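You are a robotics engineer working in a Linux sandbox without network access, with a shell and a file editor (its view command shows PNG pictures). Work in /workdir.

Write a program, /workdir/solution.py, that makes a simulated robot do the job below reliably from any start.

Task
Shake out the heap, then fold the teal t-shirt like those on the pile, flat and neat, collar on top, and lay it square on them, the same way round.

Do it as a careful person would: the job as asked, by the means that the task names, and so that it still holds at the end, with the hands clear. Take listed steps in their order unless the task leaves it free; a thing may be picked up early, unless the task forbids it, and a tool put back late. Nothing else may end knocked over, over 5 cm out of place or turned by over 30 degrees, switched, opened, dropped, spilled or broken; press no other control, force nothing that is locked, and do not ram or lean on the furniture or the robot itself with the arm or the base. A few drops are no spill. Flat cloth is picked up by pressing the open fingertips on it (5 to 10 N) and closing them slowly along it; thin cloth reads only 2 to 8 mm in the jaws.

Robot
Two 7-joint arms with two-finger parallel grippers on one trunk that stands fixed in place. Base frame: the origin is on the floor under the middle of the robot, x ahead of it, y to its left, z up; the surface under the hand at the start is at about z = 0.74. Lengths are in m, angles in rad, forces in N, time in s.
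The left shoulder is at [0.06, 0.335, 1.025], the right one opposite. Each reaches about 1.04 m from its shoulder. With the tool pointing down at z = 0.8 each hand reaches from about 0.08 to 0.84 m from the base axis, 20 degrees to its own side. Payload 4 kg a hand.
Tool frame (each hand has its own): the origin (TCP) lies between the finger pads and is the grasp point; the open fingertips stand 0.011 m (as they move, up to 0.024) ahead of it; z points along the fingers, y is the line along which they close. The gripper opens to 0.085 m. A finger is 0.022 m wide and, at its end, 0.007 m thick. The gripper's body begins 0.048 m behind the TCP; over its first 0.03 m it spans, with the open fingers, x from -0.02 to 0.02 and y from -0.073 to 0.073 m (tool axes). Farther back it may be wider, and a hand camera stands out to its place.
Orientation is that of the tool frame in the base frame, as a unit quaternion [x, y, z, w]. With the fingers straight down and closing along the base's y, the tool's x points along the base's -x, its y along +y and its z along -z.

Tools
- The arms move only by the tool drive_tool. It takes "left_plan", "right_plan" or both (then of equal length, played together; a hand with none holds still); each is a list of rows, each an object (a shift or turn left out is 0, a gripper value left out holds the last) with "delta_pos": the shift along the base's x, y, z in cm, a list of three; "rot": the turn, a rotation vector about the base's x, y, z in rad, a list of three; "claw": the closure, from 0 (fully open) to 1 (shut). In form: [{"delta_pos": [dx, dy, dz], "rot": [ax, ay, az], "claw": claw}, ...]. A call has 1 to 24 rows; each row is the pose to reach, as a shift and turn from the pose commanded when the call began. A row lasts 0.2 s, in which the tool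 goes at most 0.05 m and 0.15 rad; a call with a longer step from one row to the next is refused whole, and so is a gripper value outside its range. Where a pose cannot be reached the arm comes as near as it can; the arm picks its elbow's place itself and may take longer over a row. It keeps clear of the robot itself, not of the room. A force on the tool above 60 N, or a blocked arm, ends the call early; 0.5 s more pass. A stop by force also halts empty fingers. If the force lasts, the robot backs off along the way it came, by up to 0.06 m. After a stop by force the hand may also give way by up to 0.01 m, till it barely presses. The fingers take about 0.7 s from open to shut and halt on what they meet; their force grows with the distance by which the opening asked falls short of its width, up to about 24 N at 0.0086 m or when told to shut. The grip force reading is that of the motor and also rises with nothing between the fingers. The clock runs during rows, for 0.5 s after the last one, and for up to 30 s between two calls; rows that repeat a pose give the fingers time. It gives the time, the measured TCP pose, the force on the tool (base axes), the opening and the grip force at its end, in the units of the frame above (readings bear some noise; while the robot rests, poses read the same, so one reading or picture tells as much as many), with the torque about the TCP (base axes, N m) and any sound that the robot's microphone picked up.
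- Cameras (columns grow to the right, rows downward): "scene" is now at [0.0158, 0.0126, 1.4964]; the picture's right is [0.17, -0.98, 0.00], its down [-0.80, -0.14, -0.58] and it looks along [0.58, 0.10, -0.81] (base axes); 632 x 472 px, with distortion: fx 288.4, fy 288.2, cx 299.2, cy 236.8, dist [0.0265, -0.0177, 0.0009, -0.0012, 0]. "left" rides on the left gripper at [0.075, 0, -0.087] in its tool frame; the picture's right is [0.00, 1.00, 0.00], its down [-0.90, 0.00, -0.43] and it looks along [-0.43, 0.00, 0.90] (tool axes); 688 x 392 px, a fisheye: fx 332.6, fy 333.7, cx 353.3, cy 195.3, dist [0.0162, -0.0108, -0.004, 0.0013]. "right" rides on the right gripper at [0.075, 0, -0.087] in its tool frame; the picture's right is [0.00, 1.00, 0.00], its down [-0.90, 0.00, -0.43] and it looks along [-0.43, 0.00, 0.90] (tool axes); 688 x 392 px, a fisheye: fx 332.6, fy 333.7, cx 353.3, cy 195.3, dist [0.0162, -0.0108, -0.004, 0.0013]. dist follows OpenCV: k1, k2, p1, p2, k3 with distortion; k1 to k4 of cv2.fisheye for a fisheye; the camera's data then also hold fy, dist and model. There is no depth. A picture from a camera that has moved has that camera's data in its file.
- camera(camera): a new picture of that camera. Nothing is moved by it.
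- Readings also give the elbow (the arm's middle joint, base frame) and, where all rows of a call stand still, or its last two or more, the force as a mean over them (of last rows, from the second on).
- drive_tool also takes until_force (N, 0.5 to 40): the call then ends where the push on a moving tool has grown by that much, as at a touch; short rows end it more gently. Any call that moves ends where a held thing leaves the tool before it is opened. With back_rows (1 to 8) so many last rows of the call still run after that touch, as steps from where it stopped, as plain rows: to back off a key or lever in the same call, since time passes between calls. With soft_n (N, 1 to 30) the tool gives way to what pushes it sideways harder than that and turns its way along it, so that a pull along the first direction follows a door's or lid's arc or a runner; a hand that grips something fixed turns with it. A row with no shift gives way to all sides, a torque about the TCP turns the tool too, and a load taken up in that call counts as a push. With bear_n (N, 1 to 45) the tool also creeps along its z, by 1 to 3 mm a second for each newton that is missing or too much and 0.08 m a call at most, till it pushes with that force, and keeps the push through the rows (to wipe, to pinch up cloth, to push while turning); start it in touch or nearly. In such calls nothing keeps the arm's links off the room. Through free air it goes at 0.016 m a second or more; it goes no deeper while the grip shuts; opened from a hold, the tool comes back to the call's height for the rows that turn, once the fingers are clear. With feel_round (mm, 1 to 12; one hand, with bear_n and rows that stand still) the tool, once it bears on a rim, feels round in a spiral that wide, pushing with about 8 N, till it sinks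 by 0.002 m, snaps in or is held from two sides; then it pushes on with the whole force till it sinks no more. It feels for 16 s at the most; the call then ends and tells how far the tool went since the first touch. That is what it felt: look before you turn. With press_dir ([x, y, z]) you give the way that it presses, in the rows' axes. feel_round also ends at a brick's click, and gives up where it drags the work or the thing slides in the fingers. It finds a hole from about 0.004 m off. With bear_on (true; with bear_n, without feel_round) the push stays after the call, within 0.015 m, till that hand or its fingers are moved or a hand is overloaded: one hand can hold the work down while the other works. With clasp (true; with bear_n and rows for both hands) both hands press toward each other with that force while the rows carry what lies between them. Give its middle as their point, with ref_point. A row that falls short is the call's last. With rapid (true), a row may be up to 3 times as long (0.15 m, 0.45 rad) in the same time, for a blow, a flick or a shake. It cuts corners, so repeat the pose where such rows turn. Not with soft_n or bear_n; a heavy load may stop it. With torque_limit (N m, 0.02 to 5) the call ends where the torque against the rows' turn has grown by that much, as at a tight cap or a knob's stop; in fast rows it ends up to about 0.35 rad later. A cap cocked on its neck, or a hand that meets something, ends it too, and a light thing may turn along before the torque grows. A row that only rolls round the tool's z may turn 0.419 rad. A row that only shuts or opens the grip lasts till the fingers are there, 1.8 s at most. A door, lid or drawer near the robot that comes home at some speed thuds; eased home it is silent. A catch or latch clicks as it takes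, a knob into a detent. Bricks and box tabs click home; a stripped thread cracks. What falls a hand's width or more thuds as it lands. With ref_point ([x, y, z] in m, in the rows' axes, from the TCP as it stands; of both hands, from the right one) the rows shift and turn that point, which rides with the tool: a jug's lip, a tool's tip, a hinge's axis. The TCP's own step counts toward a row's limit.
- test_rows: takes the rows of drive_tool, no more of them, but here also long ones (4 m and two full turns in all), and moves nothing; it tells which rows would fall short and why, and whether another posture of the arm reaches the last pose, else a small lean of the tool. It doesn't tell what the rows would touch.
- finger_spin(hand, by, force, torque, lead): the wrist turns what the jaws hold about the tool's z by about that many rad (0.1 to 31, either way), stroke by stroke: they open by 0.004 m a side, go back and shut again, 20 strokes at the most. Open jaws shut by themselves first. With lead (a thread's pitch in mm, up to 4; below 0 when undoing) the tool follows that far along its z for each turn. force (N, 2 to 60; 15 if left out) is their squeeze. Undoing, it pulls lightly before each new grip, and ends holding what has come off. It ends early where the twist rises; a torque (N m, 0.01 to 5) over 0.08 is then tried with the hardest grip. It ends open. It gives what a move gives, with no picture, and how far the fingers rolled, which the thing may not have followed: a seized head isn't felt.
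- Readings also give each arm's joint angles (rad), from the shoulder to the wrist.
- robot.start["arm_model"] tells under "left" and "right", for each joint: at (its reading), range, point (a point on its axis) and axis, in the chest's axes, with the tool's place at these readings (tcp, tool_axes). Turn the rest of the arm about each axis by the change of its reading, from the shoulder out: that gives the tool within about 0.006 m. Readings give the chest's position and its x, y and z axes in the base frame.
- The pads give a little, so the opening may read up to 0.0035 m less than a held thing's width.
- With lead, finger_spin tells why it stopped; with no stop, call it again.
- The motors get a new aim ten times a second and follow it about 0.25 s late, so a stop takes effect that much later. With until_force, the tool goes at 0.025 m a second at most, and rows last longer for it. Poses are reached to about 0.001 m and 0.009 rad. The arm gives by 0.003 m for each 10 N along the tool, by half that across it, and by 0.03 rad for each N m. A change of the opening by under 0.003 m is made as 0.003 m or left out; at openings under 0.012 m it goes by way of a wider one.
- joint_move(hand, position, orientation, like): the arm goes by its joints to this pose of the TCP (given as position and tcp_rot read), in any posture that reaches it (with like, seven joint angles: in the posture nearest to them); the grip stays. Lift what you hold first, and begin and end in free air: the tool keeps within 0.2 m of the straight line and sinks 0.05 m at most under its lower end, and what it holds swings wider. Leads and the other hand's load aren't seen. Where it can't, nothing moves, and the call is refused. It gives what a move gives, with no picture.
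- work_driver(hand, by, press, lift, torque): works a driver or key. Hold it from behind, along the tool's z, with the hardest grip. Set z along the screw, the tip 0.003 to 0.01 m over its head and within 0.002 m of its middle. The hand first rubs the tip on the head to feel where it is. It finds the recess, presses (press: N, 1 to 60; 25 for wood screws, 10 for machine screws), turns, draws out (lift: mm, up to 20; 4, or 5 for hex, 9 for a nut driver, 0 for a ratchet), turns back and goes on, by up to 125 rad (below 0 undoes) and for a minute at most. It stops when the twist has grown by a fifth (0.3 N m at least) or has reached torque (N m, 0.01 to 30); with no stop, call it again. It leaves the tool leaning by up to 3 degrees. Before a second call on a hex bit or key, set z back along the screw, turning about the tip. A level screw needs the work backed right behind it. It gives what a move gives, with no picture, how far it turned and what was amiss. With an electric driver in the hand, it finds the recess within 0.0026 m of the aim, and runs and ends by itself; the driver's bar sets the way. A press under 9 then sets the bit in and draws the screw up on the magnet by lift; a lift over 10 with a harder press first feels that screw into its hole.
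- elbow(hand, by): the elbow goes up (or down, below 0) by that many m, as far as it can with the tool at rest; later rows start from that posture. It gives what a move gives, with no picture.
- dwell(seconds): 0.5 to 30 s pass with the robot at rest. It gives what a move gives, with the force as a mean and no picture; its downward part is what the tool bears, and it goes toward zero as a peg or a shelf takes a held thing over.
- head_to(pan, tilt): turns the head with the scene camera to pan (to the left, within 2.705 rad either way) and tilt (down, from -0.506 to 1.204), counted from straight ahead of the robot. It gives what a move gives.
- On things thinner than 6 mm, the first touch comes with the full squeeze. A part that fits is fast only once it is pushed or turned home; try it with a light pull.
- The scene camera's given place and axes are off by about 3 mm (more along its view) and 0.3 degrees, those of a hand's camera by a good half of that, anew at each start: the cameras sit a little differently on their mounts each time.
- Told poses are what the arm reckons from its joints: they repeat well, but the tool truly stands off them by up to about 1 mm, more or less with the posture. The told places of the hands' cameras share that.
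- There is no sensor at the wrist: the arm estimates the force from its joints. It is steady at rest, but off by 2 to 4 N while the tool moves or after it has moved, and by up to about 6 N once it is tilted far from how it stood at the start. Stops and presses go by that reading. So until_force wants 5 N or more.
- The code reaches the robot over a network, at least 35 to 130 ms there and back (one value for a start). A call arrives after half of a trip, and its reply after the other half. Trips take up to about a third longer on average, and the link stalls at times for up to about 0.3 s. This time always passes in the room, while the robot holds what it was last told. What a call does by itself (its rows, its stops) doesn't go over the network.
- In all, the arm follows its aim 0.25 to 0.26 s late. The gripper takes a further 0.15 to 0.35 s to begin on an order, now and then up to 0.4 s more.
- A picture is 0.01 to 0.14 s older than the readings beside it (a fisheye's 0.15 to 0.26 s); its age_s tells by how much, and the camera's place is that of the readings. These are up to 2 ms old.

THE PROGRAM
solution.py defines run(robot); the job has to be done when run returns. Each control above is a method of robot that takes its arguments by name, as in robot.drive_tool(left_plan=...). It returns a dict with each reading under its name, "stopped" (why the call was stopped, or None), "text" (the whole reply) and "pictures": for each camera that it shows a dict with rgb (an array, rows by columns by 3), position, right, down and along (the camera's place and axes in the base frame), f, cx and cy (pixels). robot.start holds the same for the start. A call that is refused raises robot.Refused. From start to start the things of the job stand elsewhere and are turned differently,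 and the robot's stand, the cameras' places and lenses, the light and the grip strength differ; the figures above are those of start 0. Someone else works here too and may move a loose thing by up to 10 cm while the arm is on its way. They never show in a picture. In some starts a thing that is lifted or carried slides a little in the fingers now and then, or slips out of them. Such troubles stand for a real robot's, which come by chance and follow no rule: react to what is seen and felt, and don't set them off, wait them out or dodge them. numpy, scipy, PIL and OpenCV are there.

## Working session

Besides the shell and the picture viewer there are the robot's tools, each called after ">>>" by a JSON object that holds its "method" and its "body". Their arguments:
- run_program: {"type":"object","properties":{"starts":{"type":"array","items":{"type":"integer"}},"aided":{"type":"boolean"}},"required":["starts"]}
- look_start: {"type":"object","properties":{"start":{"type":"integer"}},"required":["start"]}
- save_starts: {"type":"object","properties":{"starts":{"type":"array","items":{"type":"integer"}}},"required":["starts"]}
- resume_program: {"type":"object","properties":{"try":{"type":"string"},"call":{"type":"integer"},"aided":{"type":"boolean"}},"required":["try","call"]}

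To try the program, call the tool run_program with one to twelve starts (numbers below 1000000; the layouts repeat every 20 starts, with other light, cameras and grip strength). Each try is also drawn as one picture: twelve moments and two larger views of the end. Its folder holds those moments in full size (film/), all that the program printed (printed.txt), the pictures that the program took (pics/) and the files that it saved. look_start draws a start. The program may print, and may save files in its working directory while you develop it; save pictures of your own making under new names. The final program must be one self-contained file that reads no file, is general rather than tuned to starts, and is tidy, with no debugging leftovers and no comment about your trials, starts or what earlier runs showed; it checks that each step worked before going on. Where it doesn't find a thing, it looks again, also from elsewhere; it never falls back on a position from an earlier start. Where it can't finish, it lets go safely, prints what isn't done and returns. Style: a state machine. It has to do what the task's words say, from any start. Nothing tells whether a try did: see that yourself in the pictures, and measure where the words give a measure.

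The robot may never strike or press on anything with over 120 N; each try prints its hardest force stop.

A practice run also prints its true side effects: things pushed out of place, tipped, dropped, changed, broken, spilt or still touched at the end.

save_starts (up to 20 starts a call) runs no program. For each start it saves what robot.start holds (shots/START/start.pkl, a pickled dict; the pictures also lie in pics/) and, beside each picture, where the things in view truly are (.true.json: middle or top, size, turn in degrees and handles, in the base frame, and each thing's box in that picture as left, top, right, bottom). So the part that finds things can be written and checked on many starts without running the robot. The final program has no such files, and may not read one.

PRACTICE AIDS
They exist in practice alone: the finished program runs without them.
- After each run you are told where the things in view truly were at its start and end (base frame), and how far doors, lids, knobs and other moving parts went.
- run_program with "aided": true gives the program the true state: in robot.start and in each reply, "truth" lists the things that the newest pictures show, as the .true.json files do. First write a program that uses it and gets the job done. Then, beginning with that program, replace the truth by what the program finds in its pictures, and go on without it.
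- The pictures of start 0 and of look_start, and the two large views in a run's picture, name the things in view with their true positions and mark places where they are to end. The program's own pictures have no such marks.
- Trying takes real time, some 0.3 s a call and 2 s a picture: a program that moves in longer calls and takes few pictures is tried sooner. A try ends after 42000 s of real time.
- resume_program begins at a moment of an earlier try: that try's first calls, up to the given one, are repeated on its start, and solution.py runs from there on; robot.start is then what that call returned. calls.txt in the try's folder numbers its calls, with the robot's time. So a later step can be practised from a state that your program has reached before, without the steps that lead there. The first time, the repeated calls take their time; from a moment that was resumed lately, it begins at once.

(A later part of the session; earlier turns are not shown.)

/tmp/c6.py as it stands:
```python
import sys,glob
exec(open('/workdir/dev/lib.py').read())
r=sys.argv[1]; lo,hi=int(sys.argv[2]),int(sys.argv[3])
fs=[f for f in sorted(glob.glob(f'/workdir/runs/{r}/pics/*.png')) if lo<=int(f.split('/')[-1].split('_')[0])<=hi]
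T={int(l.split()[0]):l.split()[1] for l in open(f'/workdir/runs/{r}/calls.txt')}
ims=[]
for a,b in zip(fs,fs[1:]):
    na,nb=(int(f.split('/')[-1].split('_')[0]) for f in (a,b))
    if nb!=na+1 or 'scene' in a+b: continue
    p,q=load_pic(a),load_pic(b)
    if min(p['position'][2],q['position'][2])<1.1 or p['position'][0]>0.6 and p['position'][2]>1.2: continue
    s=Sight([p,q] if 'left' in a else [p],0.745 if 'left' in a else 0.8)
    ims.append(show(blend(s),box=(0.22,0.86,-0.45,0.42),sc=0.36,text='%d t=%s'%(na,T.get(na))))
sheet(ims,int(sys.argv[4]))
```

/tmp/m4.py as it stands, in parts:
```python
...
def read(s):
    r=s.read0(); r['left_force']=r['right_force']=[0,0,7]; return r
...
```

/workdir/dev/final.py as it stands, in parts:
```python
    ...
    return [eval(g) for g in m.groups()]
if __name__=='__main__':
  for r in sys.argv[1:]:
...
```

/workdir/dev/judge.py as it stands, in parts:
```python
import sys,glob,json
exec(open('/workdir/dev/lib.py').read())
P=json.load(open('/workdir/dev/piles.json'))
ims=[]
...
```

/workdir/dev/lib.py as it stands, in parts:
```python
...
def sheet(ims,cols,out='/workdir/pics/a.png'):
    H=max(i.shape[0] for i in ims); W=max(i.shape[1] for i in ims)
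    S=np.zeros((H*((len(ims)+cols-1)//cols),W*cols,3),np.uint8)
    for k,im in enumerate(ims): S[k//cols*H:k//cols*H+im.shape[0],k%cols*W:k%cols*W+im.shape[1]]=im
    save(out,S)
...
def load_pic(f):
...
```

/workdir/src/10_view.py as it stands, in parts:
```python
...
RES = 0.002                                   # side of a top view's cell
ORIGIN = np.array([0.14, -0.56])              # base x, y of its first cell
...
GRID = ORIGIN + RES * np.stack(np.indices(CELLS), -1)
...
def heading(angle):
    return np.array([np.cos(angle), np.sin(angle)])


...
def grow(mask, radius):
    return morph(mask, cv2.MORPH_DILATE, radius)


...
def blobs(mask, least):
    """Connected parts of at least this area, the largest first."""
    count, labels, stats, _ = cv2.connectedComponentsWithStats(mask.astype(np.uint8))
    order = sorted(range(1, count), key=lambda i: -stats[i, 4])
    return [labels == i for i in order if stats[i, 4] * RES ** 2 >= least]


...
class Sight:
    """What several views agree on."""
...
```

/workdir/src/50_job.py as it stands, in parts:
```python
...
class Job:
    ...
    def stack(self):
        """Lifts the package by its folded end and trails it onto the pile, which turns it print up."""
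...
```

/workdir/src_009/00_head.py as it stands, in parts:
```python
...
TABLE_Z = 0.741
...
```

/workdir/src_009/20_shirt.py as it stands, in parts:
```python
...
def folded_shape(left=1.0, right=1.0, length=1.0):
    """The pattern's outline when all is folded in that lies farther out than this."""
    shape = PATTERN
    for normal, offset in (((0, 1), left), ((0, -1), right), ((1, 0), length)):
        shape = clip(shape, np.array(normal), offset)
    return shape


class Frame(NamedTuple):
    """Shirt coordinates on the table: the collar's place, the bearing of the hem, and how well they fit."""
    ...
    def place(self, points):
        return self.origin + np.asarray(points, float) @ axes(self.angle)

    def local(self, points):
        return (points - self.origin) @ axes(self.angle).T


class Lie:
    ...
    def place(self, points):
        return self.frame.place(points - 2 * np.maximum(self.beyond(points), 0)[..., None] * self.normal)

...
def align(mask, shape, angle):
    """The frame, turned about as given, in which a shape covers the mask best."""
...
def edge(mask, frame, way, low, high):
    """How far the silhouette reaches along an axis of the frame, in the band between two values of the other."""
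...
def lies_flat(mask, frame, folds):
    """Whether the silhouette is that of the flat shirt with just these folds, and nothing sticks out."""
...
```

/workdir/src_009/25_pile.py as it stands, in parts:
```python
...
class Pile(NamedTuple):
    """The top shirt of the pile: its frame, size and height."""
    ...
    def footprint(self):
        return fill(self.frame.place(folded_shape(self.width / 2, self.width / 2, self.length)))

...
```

View /workdir/pics/a.png

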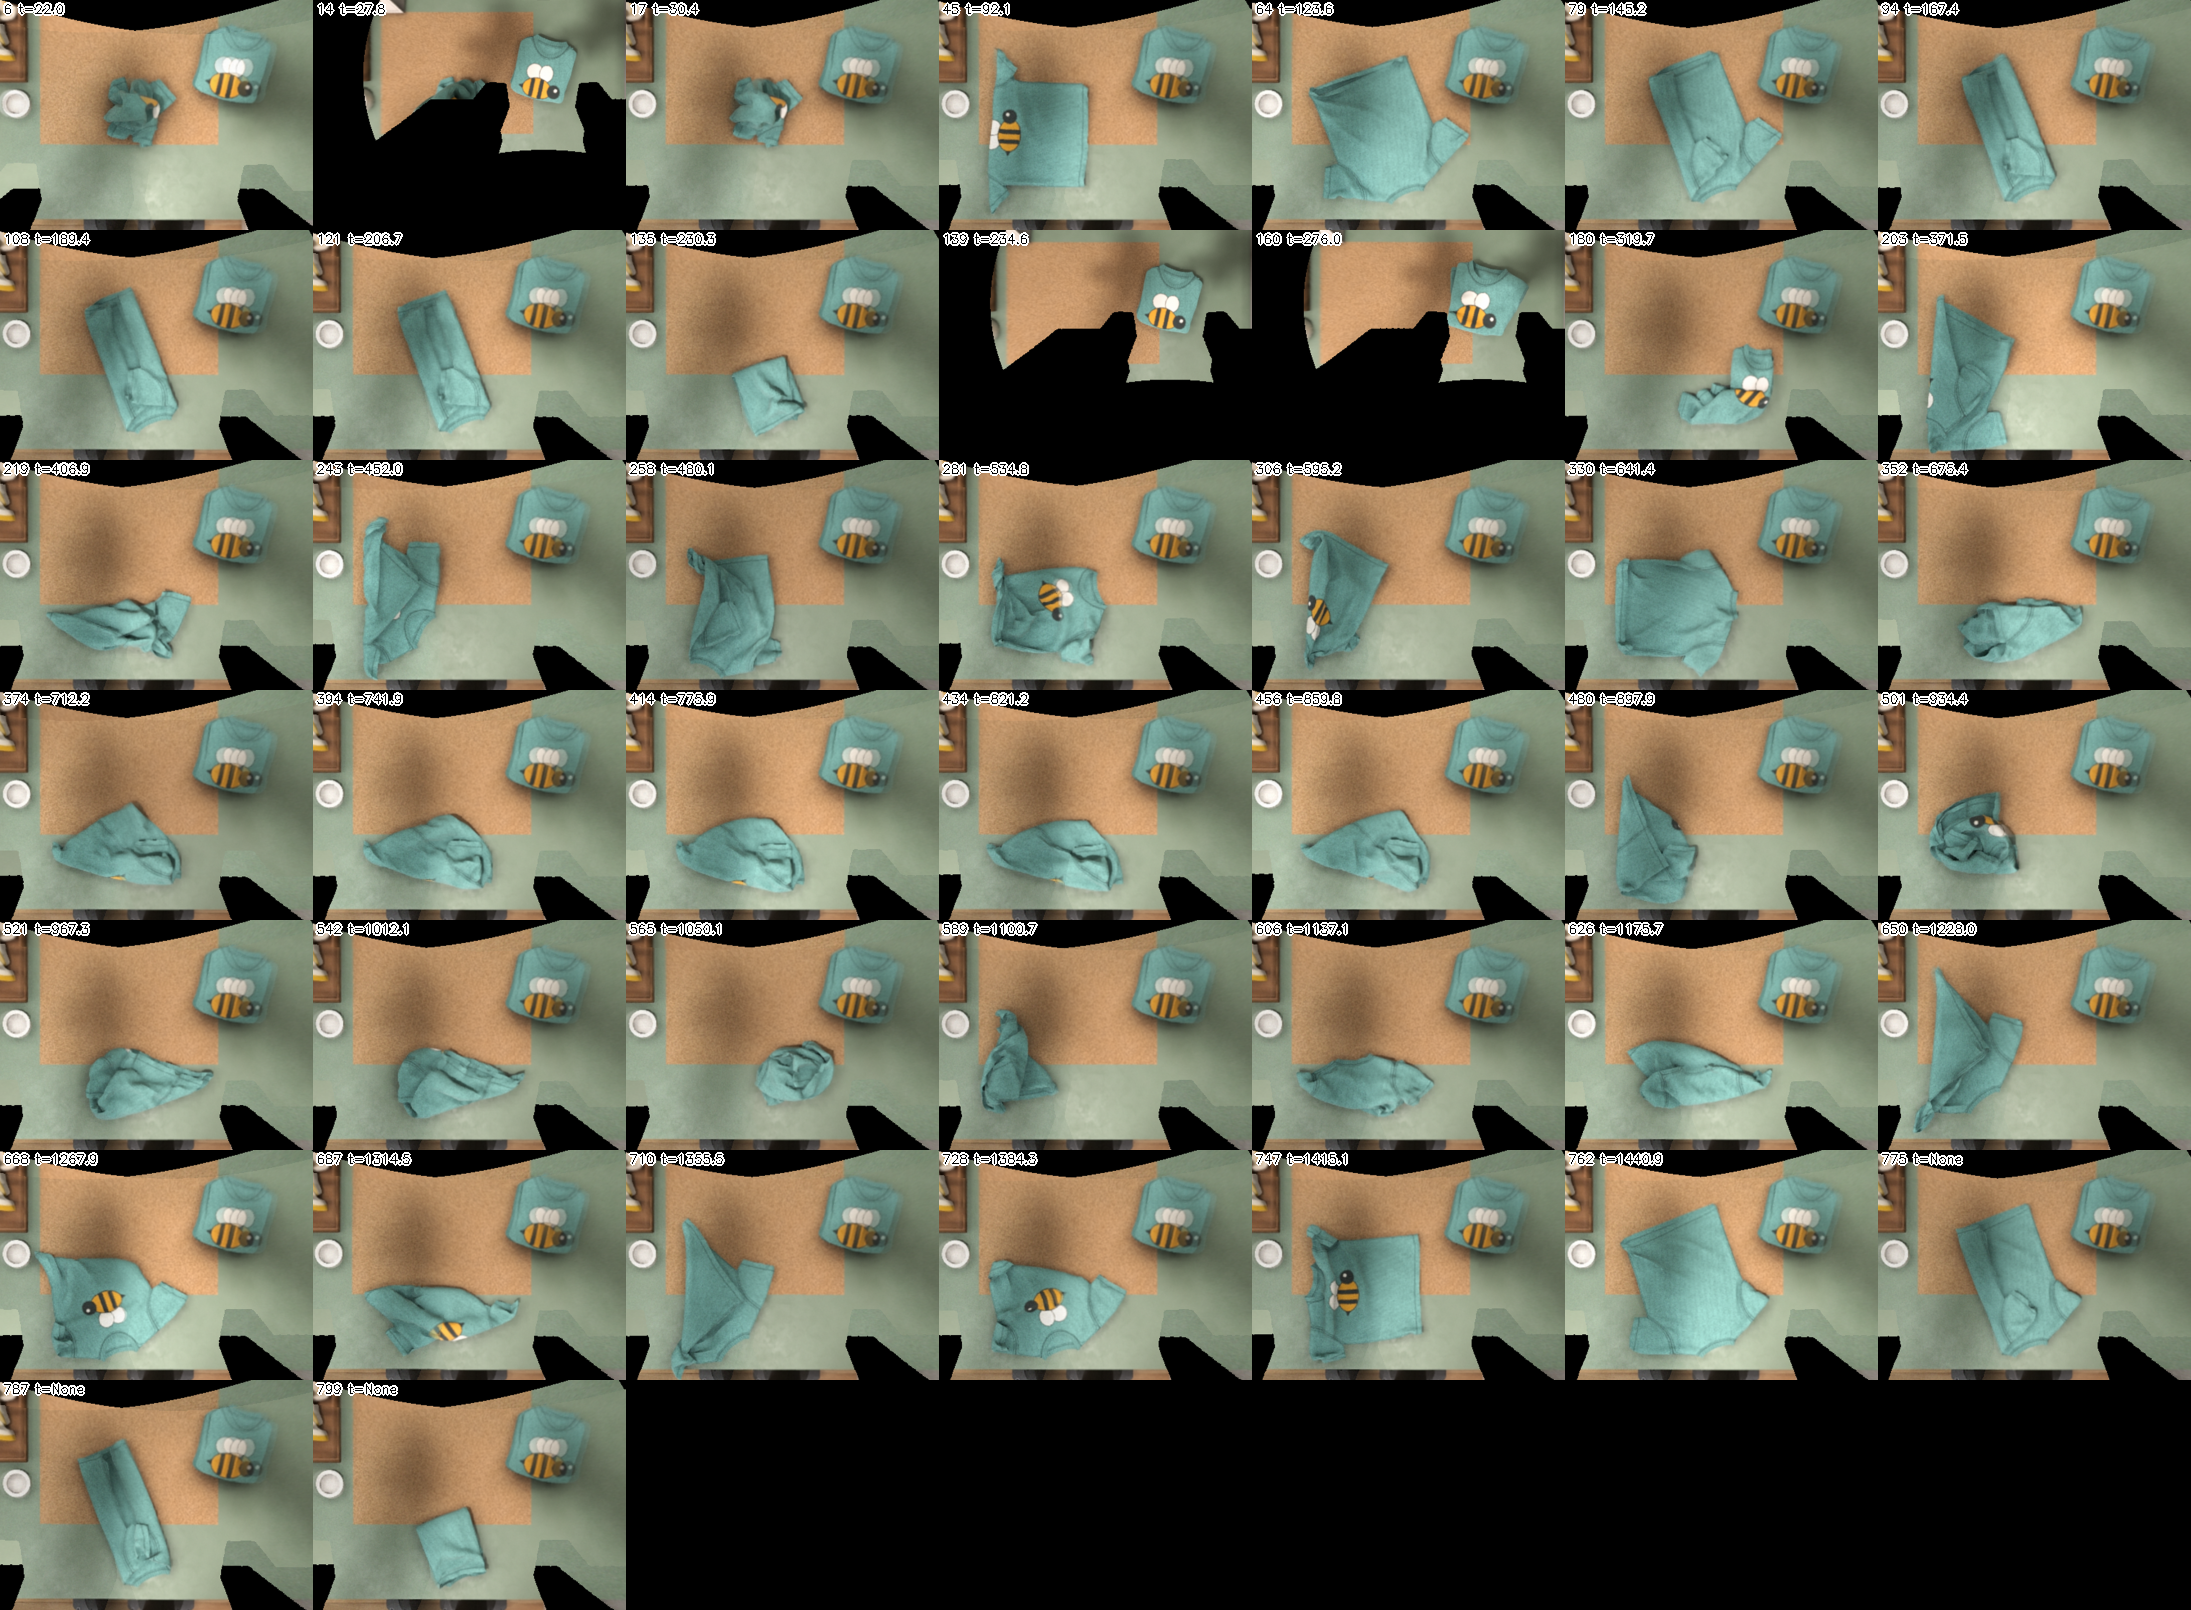

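```bash
cd /workdir && awk '{$1="";$2="";$3="";print}' runs/014_start211/calls.txt | sort | uniq -c; awk '{printf "%s:%s%s ", $1, $2, substr($4,1,1)}' runs/014_start211/calls.txt | cut -c1-6500; echo; ls runs/014_start211/pics/*.png | xargs -n1 basename | sed 's/.png//' | tr '\n' ' '; cat runs/014_start211/pics/108_left.json; python /tmp/c6.py 014_start207 1 800 7
```

```text
    183    camera
    558    drive_tool
     21    elbow
      2    joint_move
1:9.3j 2:18.0j 3:19.8d 4:19.8c 5:19.9c 6:22.0d 7:22.1c 8:22.2c 9:23.7d 10:25.2d 11:25.3c 12:25.4c 13:27.7d 14:27.8c 15:27.9c 16:30.4d 17:30.4c 18:30.5c 19:35.8d 20:35.8c 21:36.9d 22:38.0d 23:39.2d 24:43.2d 25:44.1d 26:46.9d 27:53.5d 28:54.2d 29:61.0d 30:65.1d 31:68.5d 32:70.0d 33:71.6d 34:75.0d 35:75.0c 36:75.1c 37:79.7d 38:79.8c 39:80.8d 40:81.9d 41:83.1d 42:85.1d 43:86.6d 44:89.8d 45:92.1d 46:93.0d 47:96.8d 48:98.7d 49:101.8d 50:101.9c 51:102.0c 52:105.4d 53:105.5c 54:106.5d 55:107.7d 56:108.8d 57:111.0d 58:111.8d 59:115.5d 60:117.1d 61:120.0d 62:120.1c 63:120.2c 64:123.6d 65:123.7c 66:124.7d 67:125.8d 68:127.0d 69:129.0d 70:129.7d 71:133.5d 72:135.1d 73:136.8d 74:139.6d 75:139.6c 76:139.7c 77:143.9d 78:145.1e 79:145.2c 80:146.3d 81:147.5d 82:148.7d 83:150.6d 84:151.4d 85:153.2d 86:157.2d 87:157.2c 88:157.3c 89:161.5d 90:161.6c 91:162.7d 92:163.9d 93:165.3d 94:167.4d 95:168.2d 96:169.8d 97:173.7d 98:173.8c 99:173.9c 100:178.0d 101:178.0c 102:179.0d 103:180.2d 104:181.4d 105:183.7d 106:184.5d 107:188.3d 108:189.4d 109:193.4d 110:193.5c 111:193.6c 112:195.4d 113:196.8d 114:196.9c 115:196.9c 116:202.2d 117:202.2c 118:203.2d 119:204.4d 120:205.6d 121:206.7d 122:207.9d 123:209.9d 124:210.6d 125:213.2d 126:217.0d 127:217.1c 128:218.2d 129:220.3d 130:222.1d 131:225.8d 132:227.3d 133:227.3c 134:227.4c 135:230.3d 136:232.3d 137:232.4c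 138:233.4d 139:234.6d 140:235.7d 141:236.9d 142:238.1d 143:247.4d 144:248.2d 145:248.9d 146:254.7d 147:258.6d 148:261.7d 149:264.1d 150:264.1c 151:264.2c 152:266.6d 153:266.6c 154:266.7c 155:269.6d 156:269.7c 157:270.7d 158:271.8d 159:273.0d 160:276.0d 161:276.7d 162:279.6d 163:284.1d 164:284.9d 165:292.0d 166:296.5d 167:299.9d 168:301.8d 169:303.6d 170:306.9d 171:307.0c 172:307.1c 173:309.7d 174:313.2d 175:313.3c 176:314.3d 177:315.4d 178:318.2d 179:318.9d 180:319.7d 181:325.6d 182:330.2d 183:332.3d 184:335.0d 185:335.1c 186:335.1c 187:338.1d 188:338.1c 189:338.2c 190:342.2d 191:342.3c 192:343.3d 193:344.5d 194:345.6d 195:346.8d 196:349.8d 197:350.5d 198:354.1d 199:357.0d 200:357.7d 201:364.2d 202:368.0d 203:371.5d 204:372.8d 205:374.4d 206:377.8d 207:377.8c 208:377.9c 209:382.1d 210:382.1c 211:383.3d 212:384.4d 213:391.0d 214:392.5d 215:395.9d 216:399.6d 217:403.3d 218:405.1d 219:406.9d 220:409.4d 221:409.5c 222:409.6c 223:411.9d 224:412.0c 225:412.0c 226:415.1d 227:415.2c 228:416.2d 229:417.4d 230:418.5d 231:421.5d 232:422.2d 233:425.0d 234:427.0d 235:427.8d 236:436.2d 237:440.0d 238:444.2d 239:446.7d 240:448.3d 241:451.9d 242:451.9c 243:452.0c 244:454.9d 245:455.0c 246:455.1c 247:458.4d 248:459.5e 249:459.6c 250:460.6d 251:461.8d 252:462.9d 253:464.1d 254:471.6d 255:472.9d 256:477.5d 257:479.4d 258:480.1d 259:488.0d 260:491.9d 261:495.3d 262:496.9d 263:498.7d 264:502.2d 265:502.2c 266:502.3c 267:505.3d 268:505.3c 269:505.4c 270:510.1d 271:511.5e 272:511.5c 273:512.5d 274:513.7d 275:514.9d 276:519.0d 277:519.8d 278:523.5d 279:525.4d 280:526.3d 281:534.8d 282:539.3d 283:543.5d 284:545.4d 285:547.3d 286:550.9d 287:551.0c 288:551.0c 289:554.0d 290:554.0c 291:554.1c 292:559.6d 293:561.0e 294:561.1c 295:562.9d 296:564.0d 297:565.2d 298:572.8d 299:574.3d 300:578.5d 301:579.8d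 302:581.4d 303:584.5d 304:589.7d 305:593.6d 306:595.2d 307:597.5d 308:597.6c 309:597.7c 310:600.0d 311:600.1c 312:600.1c 313:604.0d 314:604.1c 315:605.1d 316:606.3d 317:607.4d 318:615.2d 319:616.0d 320:618.9d 321:621.8d 322:623.4d 323:626.6d 324:632.0d 325:633.2d 326:637.0d 327:638.7d 328:641.3d 329:641.4c 330:641.4c 331:643.8d 332:643.8c 333:643.9c 334:645.9d 335:648.6d 336:648.7c 337:649.7d 338:650.9d 339:652.0d 340:655.0d 341:655.8d 342:656.5d 343:661.1d 344:665.0d 345:666.7d 346:669.5d 347:670.3e 348:670.4c 349:670.5c 350:673.4d 351:675.4e 352:675.4c 353:675.5c 354:677.5d 355:680.2d 356:680.3c 357:681.3d 358:682.5d 359:683.6d 360:688.2d 361:689.0d 362:689.7d 363:694.7d 364:698.5d 365:700.8d 366:703.5d 367:703.5c 368:703.6c 369:706.0d 370:706.0c 371:706.1c 372:708.0d 373:711.0d 374:712.2e 375:712.3c 376:713.3d 377:714.5d 378:715.6d 379:718.6d 380:719.4d 381:720.1d 382:724.9d 383:728.8d 384:730.4d 385:733.1d 386:733.2c 387:733.3c 388:735.6d 389:736.8e 390:736.9c 391:737.0c 392:738.9d 393:741.9d 394:741.9c 395:743.1d 396:744.2d 397:745.4d 398:746.6d 399:750.1d 400:750.9d 401:751.7d 402:756.9d 403:761.4d 404:763.3d 405:766.6d 406:768.6e 407:768.7c 408:768.7c 409:771.7d 410:771.8c 411:771.8c 412:774.8d 413:775.9e 414:775.9c 415:776.9d 416:778.1d 417:779.3d 418:780.4d 419:789.3d 420:790.2d 421:793.2d 422:795.4d 423:796.2d 424:804.6d 425:808.7d 426:812.2d 427:813.4d 428:815.1d 429:818.6d 430:818.7c 431:818.8c 432:821.1d 433:821.2c 434:821.2c 435:823.2d 436:826.1d 437:826.2c 438:827.2d 439:828.3d 440:829.5d 441:830.7d 442:831.8d 443:837.4d 444:838.2d 445:838.9d 446:843.5d 447:847.3d 448:849.0d 449:852.3d 450:852.4c 451:852.5c 452:855.4d 453:856.6e 454:856.7c 455:856.8c 456:859.8d 457:862.6d 458:862.6c 459:863.7d 460:864.8d 461:866.0d 462:869.1d 463:869.9d 464:871.4d 465:876.4d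 466:881.0d 467:882.5d 468:884.9d 469:885.8e 470:885.9c 471:885.9c 472:888.3d 473:890.0e 474:890.1c 475:890.1c 476:892.5d 477:895.6d 478:895.7c 479:896.7d 480:897.9d 481:899.0d 482:900.2d 483:903.1d 484:903.9d 485:904.7d 486:910.7d 487:915.3d 488:917.0d 489:920.1d 490:920.2c 491:920.3c 492:923.2d 493:924.4e 494:924.5c 495:924.6c 496:927.2d 497:930.9d 498:932.0e 499:932.0c 500:933.2d 501:934.4d 502:935.5d 503:936.7d 504:937.8d 505:941.4d 506:942.9d 507:943.7d 508:947.8d 509:951.6d 510:954.2d 511:956.6d 512:956.7c 513:956.8c 514:959.1d 515:960.3e 516:960.4c 517:960.5c 518:964.5d 519:966.1e 520:966.1c 521:967.3d 522:968.5d 523:969.6d 524:972.4d 525:973.9d 526:978.3d 527:981.0d 528:981.8d 529:990.1d 530:994.0d 531:997.4d 532:998.7d 533:1000.6d 534:1004.2d 535:1004.3c 536:1004.3c 537:1006.6d 538:1006.7c 539:1006.8c 540:1008.7d 541:1012.1d 542:1012.1c 543:1013.1d 544:1014.3d 545:1017.3d 546:1018.6d 547:1019.4d 548:1025.0d 549:1028.8d 550:1030.4d 551:1033.0d 552:1033.0c 553:1033.1c 554:1035.4d 555:1035.5c 556:1035.6c 557:1037.9d 558:1041.5d 559:1041.5c 560:1042.7d 561:1043.9d 562:1045.0d 563:1046.2d 564:1049.4d 565:1050.1d 566:1050.9d 567:1056.2d 568:1060.0d 569:1061.8d 570:1064.2d 571:1064.2c 572:1064.3c 573:1067.2d 574:1068.5e 575:1068.5c 576:1068.6c 577:1072.8d 578:1072.9c 579:1073.9d 580:1075.1d 581:1076.2d 582:1077.4d 583:1080.9d 584:1081.6d 585:1085.2d 586:1088.0d 587:1089.5d 588:1097.0d 589:1100.7d 590:1104.1d 591:1105.3d 592:1107.0d 593:1110.4d 594:1110.5c 595:1110.5c 596:1113.9d 597:1114.0c 598:1115.0d 599:1116.2d 6

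000_left 000_right 000_scene 006_left 007_right 009_left 010_right 014_right 015_left 017_left 018_right 021_left 022_right 025_left 045_left 046_right 048_left 064_left 065_right 068_left 079_left 080_right 083_left 094_left 095_right 099_left 108_left 109_right 112_left 121_left 122_right 124_left 135_left 136_right 139_right 140_left 142_left 154_scene 160_right 161_left 165_right 180_left 181_right 183_left 184_right 186_left 203_left 204_right 208_left 219_left 220_right 222_left 223_right 225_left 243_left 244_right 246_left 258_left 259_right 261_left 262_right 265_left 281_left 282_right 284_left 285_right 288_left 306_left 307_right 309_left 310_right 313_left 330_left 331_right 333_left 334_right 337_left 352_left 353_right 355_left 356_right 358_left 374_left 375_right 377_left 378_right 382_left 394_left 395_right 398_left 399_right 402_left 414_left 415_right 417_left 418_right 422_left 434_left 435_right 438_left 439_right 442_left 456_left 457_right 459_left 460_right 463_left 480_left 481_right 483_left 484_right 487_left 501_left 502_right 505_left 506_right 509_right 521_left 522_right 525_left 526_right 530_right 542_left 543_right 546_left 547_right 551_right 565_left 566_right 569_left 570_right 573_left 589_left 590_right 592_left 593_right 596_left 606_left 607_right 609_left 610_right 613_right 626_left 627_right 630_left 631_right 633_left 650_left 651_right 653_left 668_left 669_right 671_left 672_right 675_right 687_left 688_right 691_left 692_right 694_left 710_left 711_right 713_left 728_left 729_right 731_left 747_left 748_right 751_left 762_left 763_right 765_left 775_left 776_right 778_left 787_left 788_right 790_left 799_left 800_right 803_right 804_left 807_left 817_scene 823_right 824_left {"position": [0.4498, 0.2093, 1.2412], "right":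 [-0.0016, -1.0, -0.0013], "down": [-1.0, 0.0016, 0.0006], "along": [-0.0006, 0.0013, -1.0], "f": 332.6, "cx": 353.3, "cy": 195.3, "fy": 333.7, "dist": [0.0162, -0.0108, -0.004, 0.0013], "model": "fisheye", "age_s": 0.182}
```

View /workdir/pics/a.png

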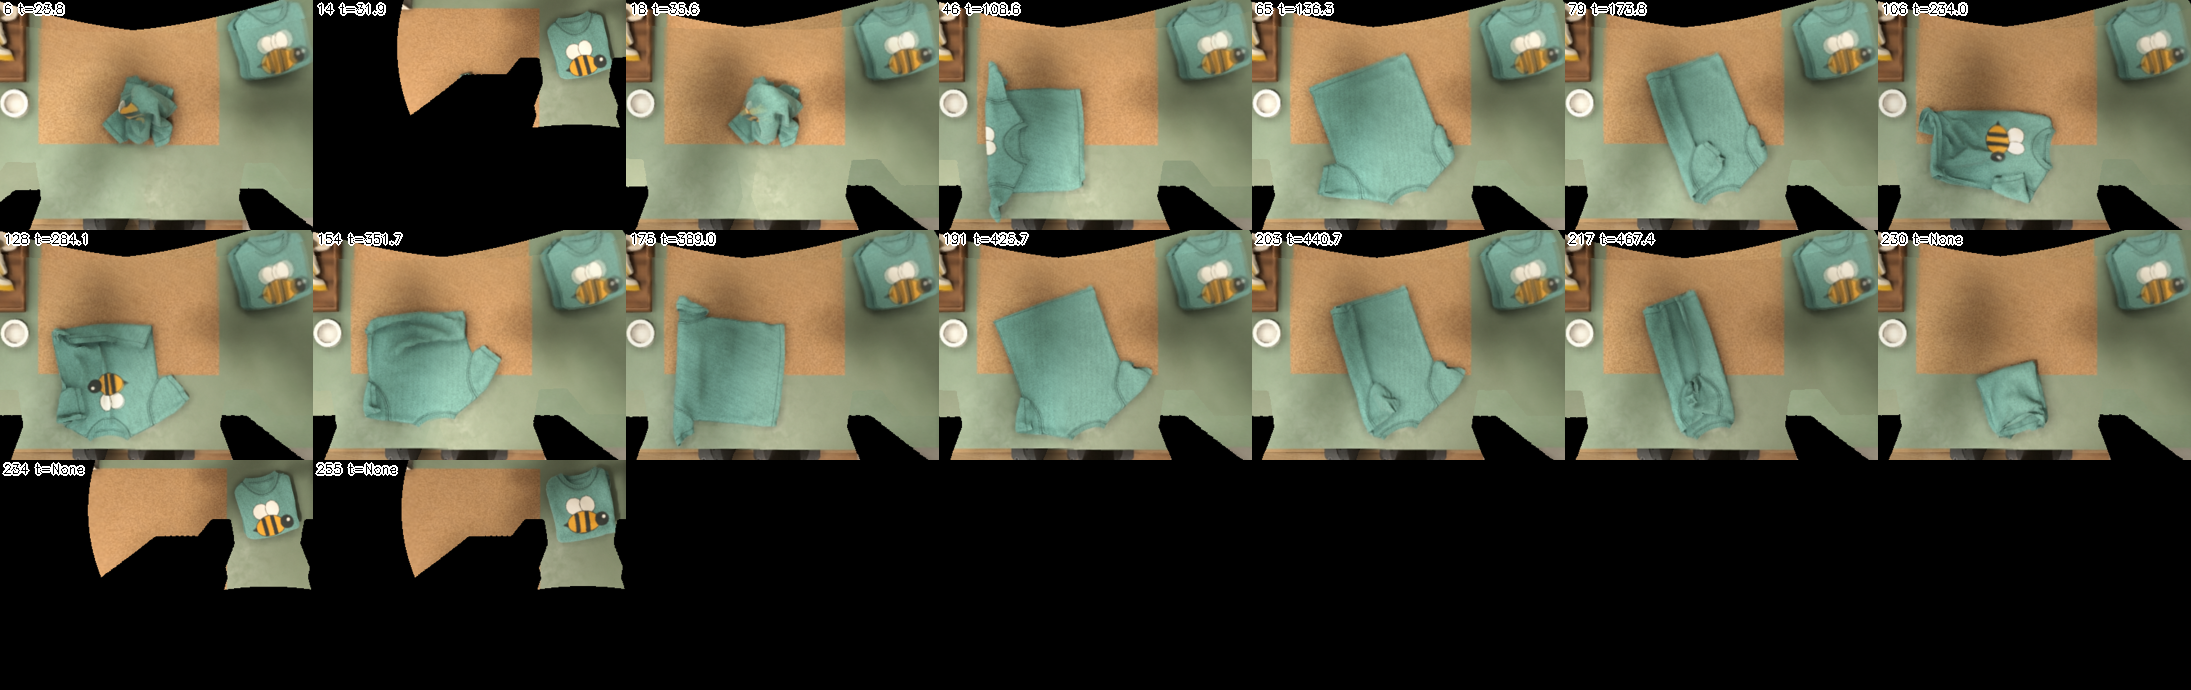

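```bash
cd /workdir && cat > /tmp/d5.py <<'E'
import sys,glob,json
exec(open('/workdir/dev/lib.py').read())
P=json.load(open('/workdir/dev/piles.json'))
def look(r,n,folds):
    x,y,a=P[str(int(r.split('start')[1])%20)]; pile=Pile(Frame(np.array([x,y])+0.094*heading(a),a+np.pi),0.168,0.188,0.781)
    s=Sight([load_pic(f'/workdir/runs/{r}/pics/{n:03d}_left.png'),load_pic(f'/workdir/runs/{r}/pics/{n+1:03d}_right.png')],TABLE_Z+0.004+0.002*len(folds))
    m=ndimage.binary_fill_holes(blobs(s.cloth&~grow(pile.footprint(),0.016),0.008)[0]); fr=align(m,folded_shape(**folds),0.35)
    return s,m,fr
def straight(rgb,frame,u0,u1,w,st=0.001):
    g=np.stack(np.meshgrid(np.arange(u0,u1,st),np.arange(-w,w,st),indexing='ij'),-1)
    c=((frame.place(g)-ORIGIN)/RES).astype(np.float32)
    return cv2.remap(rgb,c[...,1],c[...,0],cv2.INTER_CUBIC)
F=[{},{'left':0.083},{'left':0.083,'right':0.083},{'left':0.083,'right':0.083,'length':0.192}]
if __name__=='__main__':
  ims=[]
  for r,n,k in (('014_start207',65,0),('014_start207',79,1),('014_start207',217,2),('014_start207',230,3),('014_start211',64,0),('014_start211',79,1),('014_start211',94,2),('014_start211',108,2),('014_start211',121,2),('014_start211',135,3),('014_start211',762,0),('014_start211',799,3)):
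    s,m,fr=look(r,n,F[k]); L=fr.local(GRID[m])
    print(r,n,'match %.3f'%fr.match,'reach',L.min(0),L.max(0),'flat',lies_flat(m,fr,F[k]),'len %.3f'%(edge(m,fr,(1,0),-.06,.06)+edge(m,fr,(-1,0),-.06,.06)))
    im=straight(s.views[0].rgb,fr,-0.03,0.41,0.22); cv2.putText(im,'%s %d'%(r[-3:],n),(3,14),0,0.5,(255,0,0),2); ims.append(im)
  sheet(ims,4)
E
python /tmp/d5.py
```

```text
014_start207 65 match 0.944 reach [-0.    -0.173] [0.381 0.224] flat True len 0.369
014_start207 79 match 0.908 reach [-0.003 -0.166] [0.383 0.082] flat False len 0.374
014_start207 217 match 0.941 reach [-0.004 -0.083] [0.387 0.085] flat True len 0.375
014_start207 230 match 0.936 reach [ 0.002 -0.086] [0.191 0.086] flat True len 0.181
014_start211 64 match 0.943 reach [ 0.002 -0.217] [0.382 0.219] flat True len 0.365
014_start211 79 match 0.915 reach [-0.002 -0.216] [0.383 0.081] flat True len 0.378
014_start211 94 match 0.890 reach [ 0.001 -0.082] [0.391 0.078] flat True len 0.378
014_start211 108 match 0.899 reach [-0.001 -0.082] [0.379 0.076] flat True len 0.371
014_start211 121 match 0.895 reach [-0.001 -0.079] [0.375 0.082] flat True len 0.366
014_start211 135 match 0.884 reach [ 0.006 -0.08 ] [0.19  0.083] flat True len 0.175
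014_start211 762 match 0.919 reach [-0.003 -0.188] [0.382 0.219] flat True len 0.379
014_start211 799 match 0.884 reach [ 0.001 -0.083] [0.193 0.076] flat True len 0.182
```

```bash
cd /workdir && cmp solution.py solution_014.py && echo same && wc -l solution.py && ls runs | tail -30 && python -c "import ast;ast.parse(open('solution.py').read());print('ok')"
```

```text
same
1288 solution.py
009_start65
009_start67
009_start74
009_start76
009_start77
009_start79
013_start104
013_start106
013_start107
013_start110
013_start112
013_start119
013_start121
013_start122
013_start123
013_start129
013_start135
013_start137
014_start200
014_start204
014_start205
014_start207
014_start208
014_start209
014_start211
014_start212
014_start213
014_start214
014_start216
014_start218
ok
```

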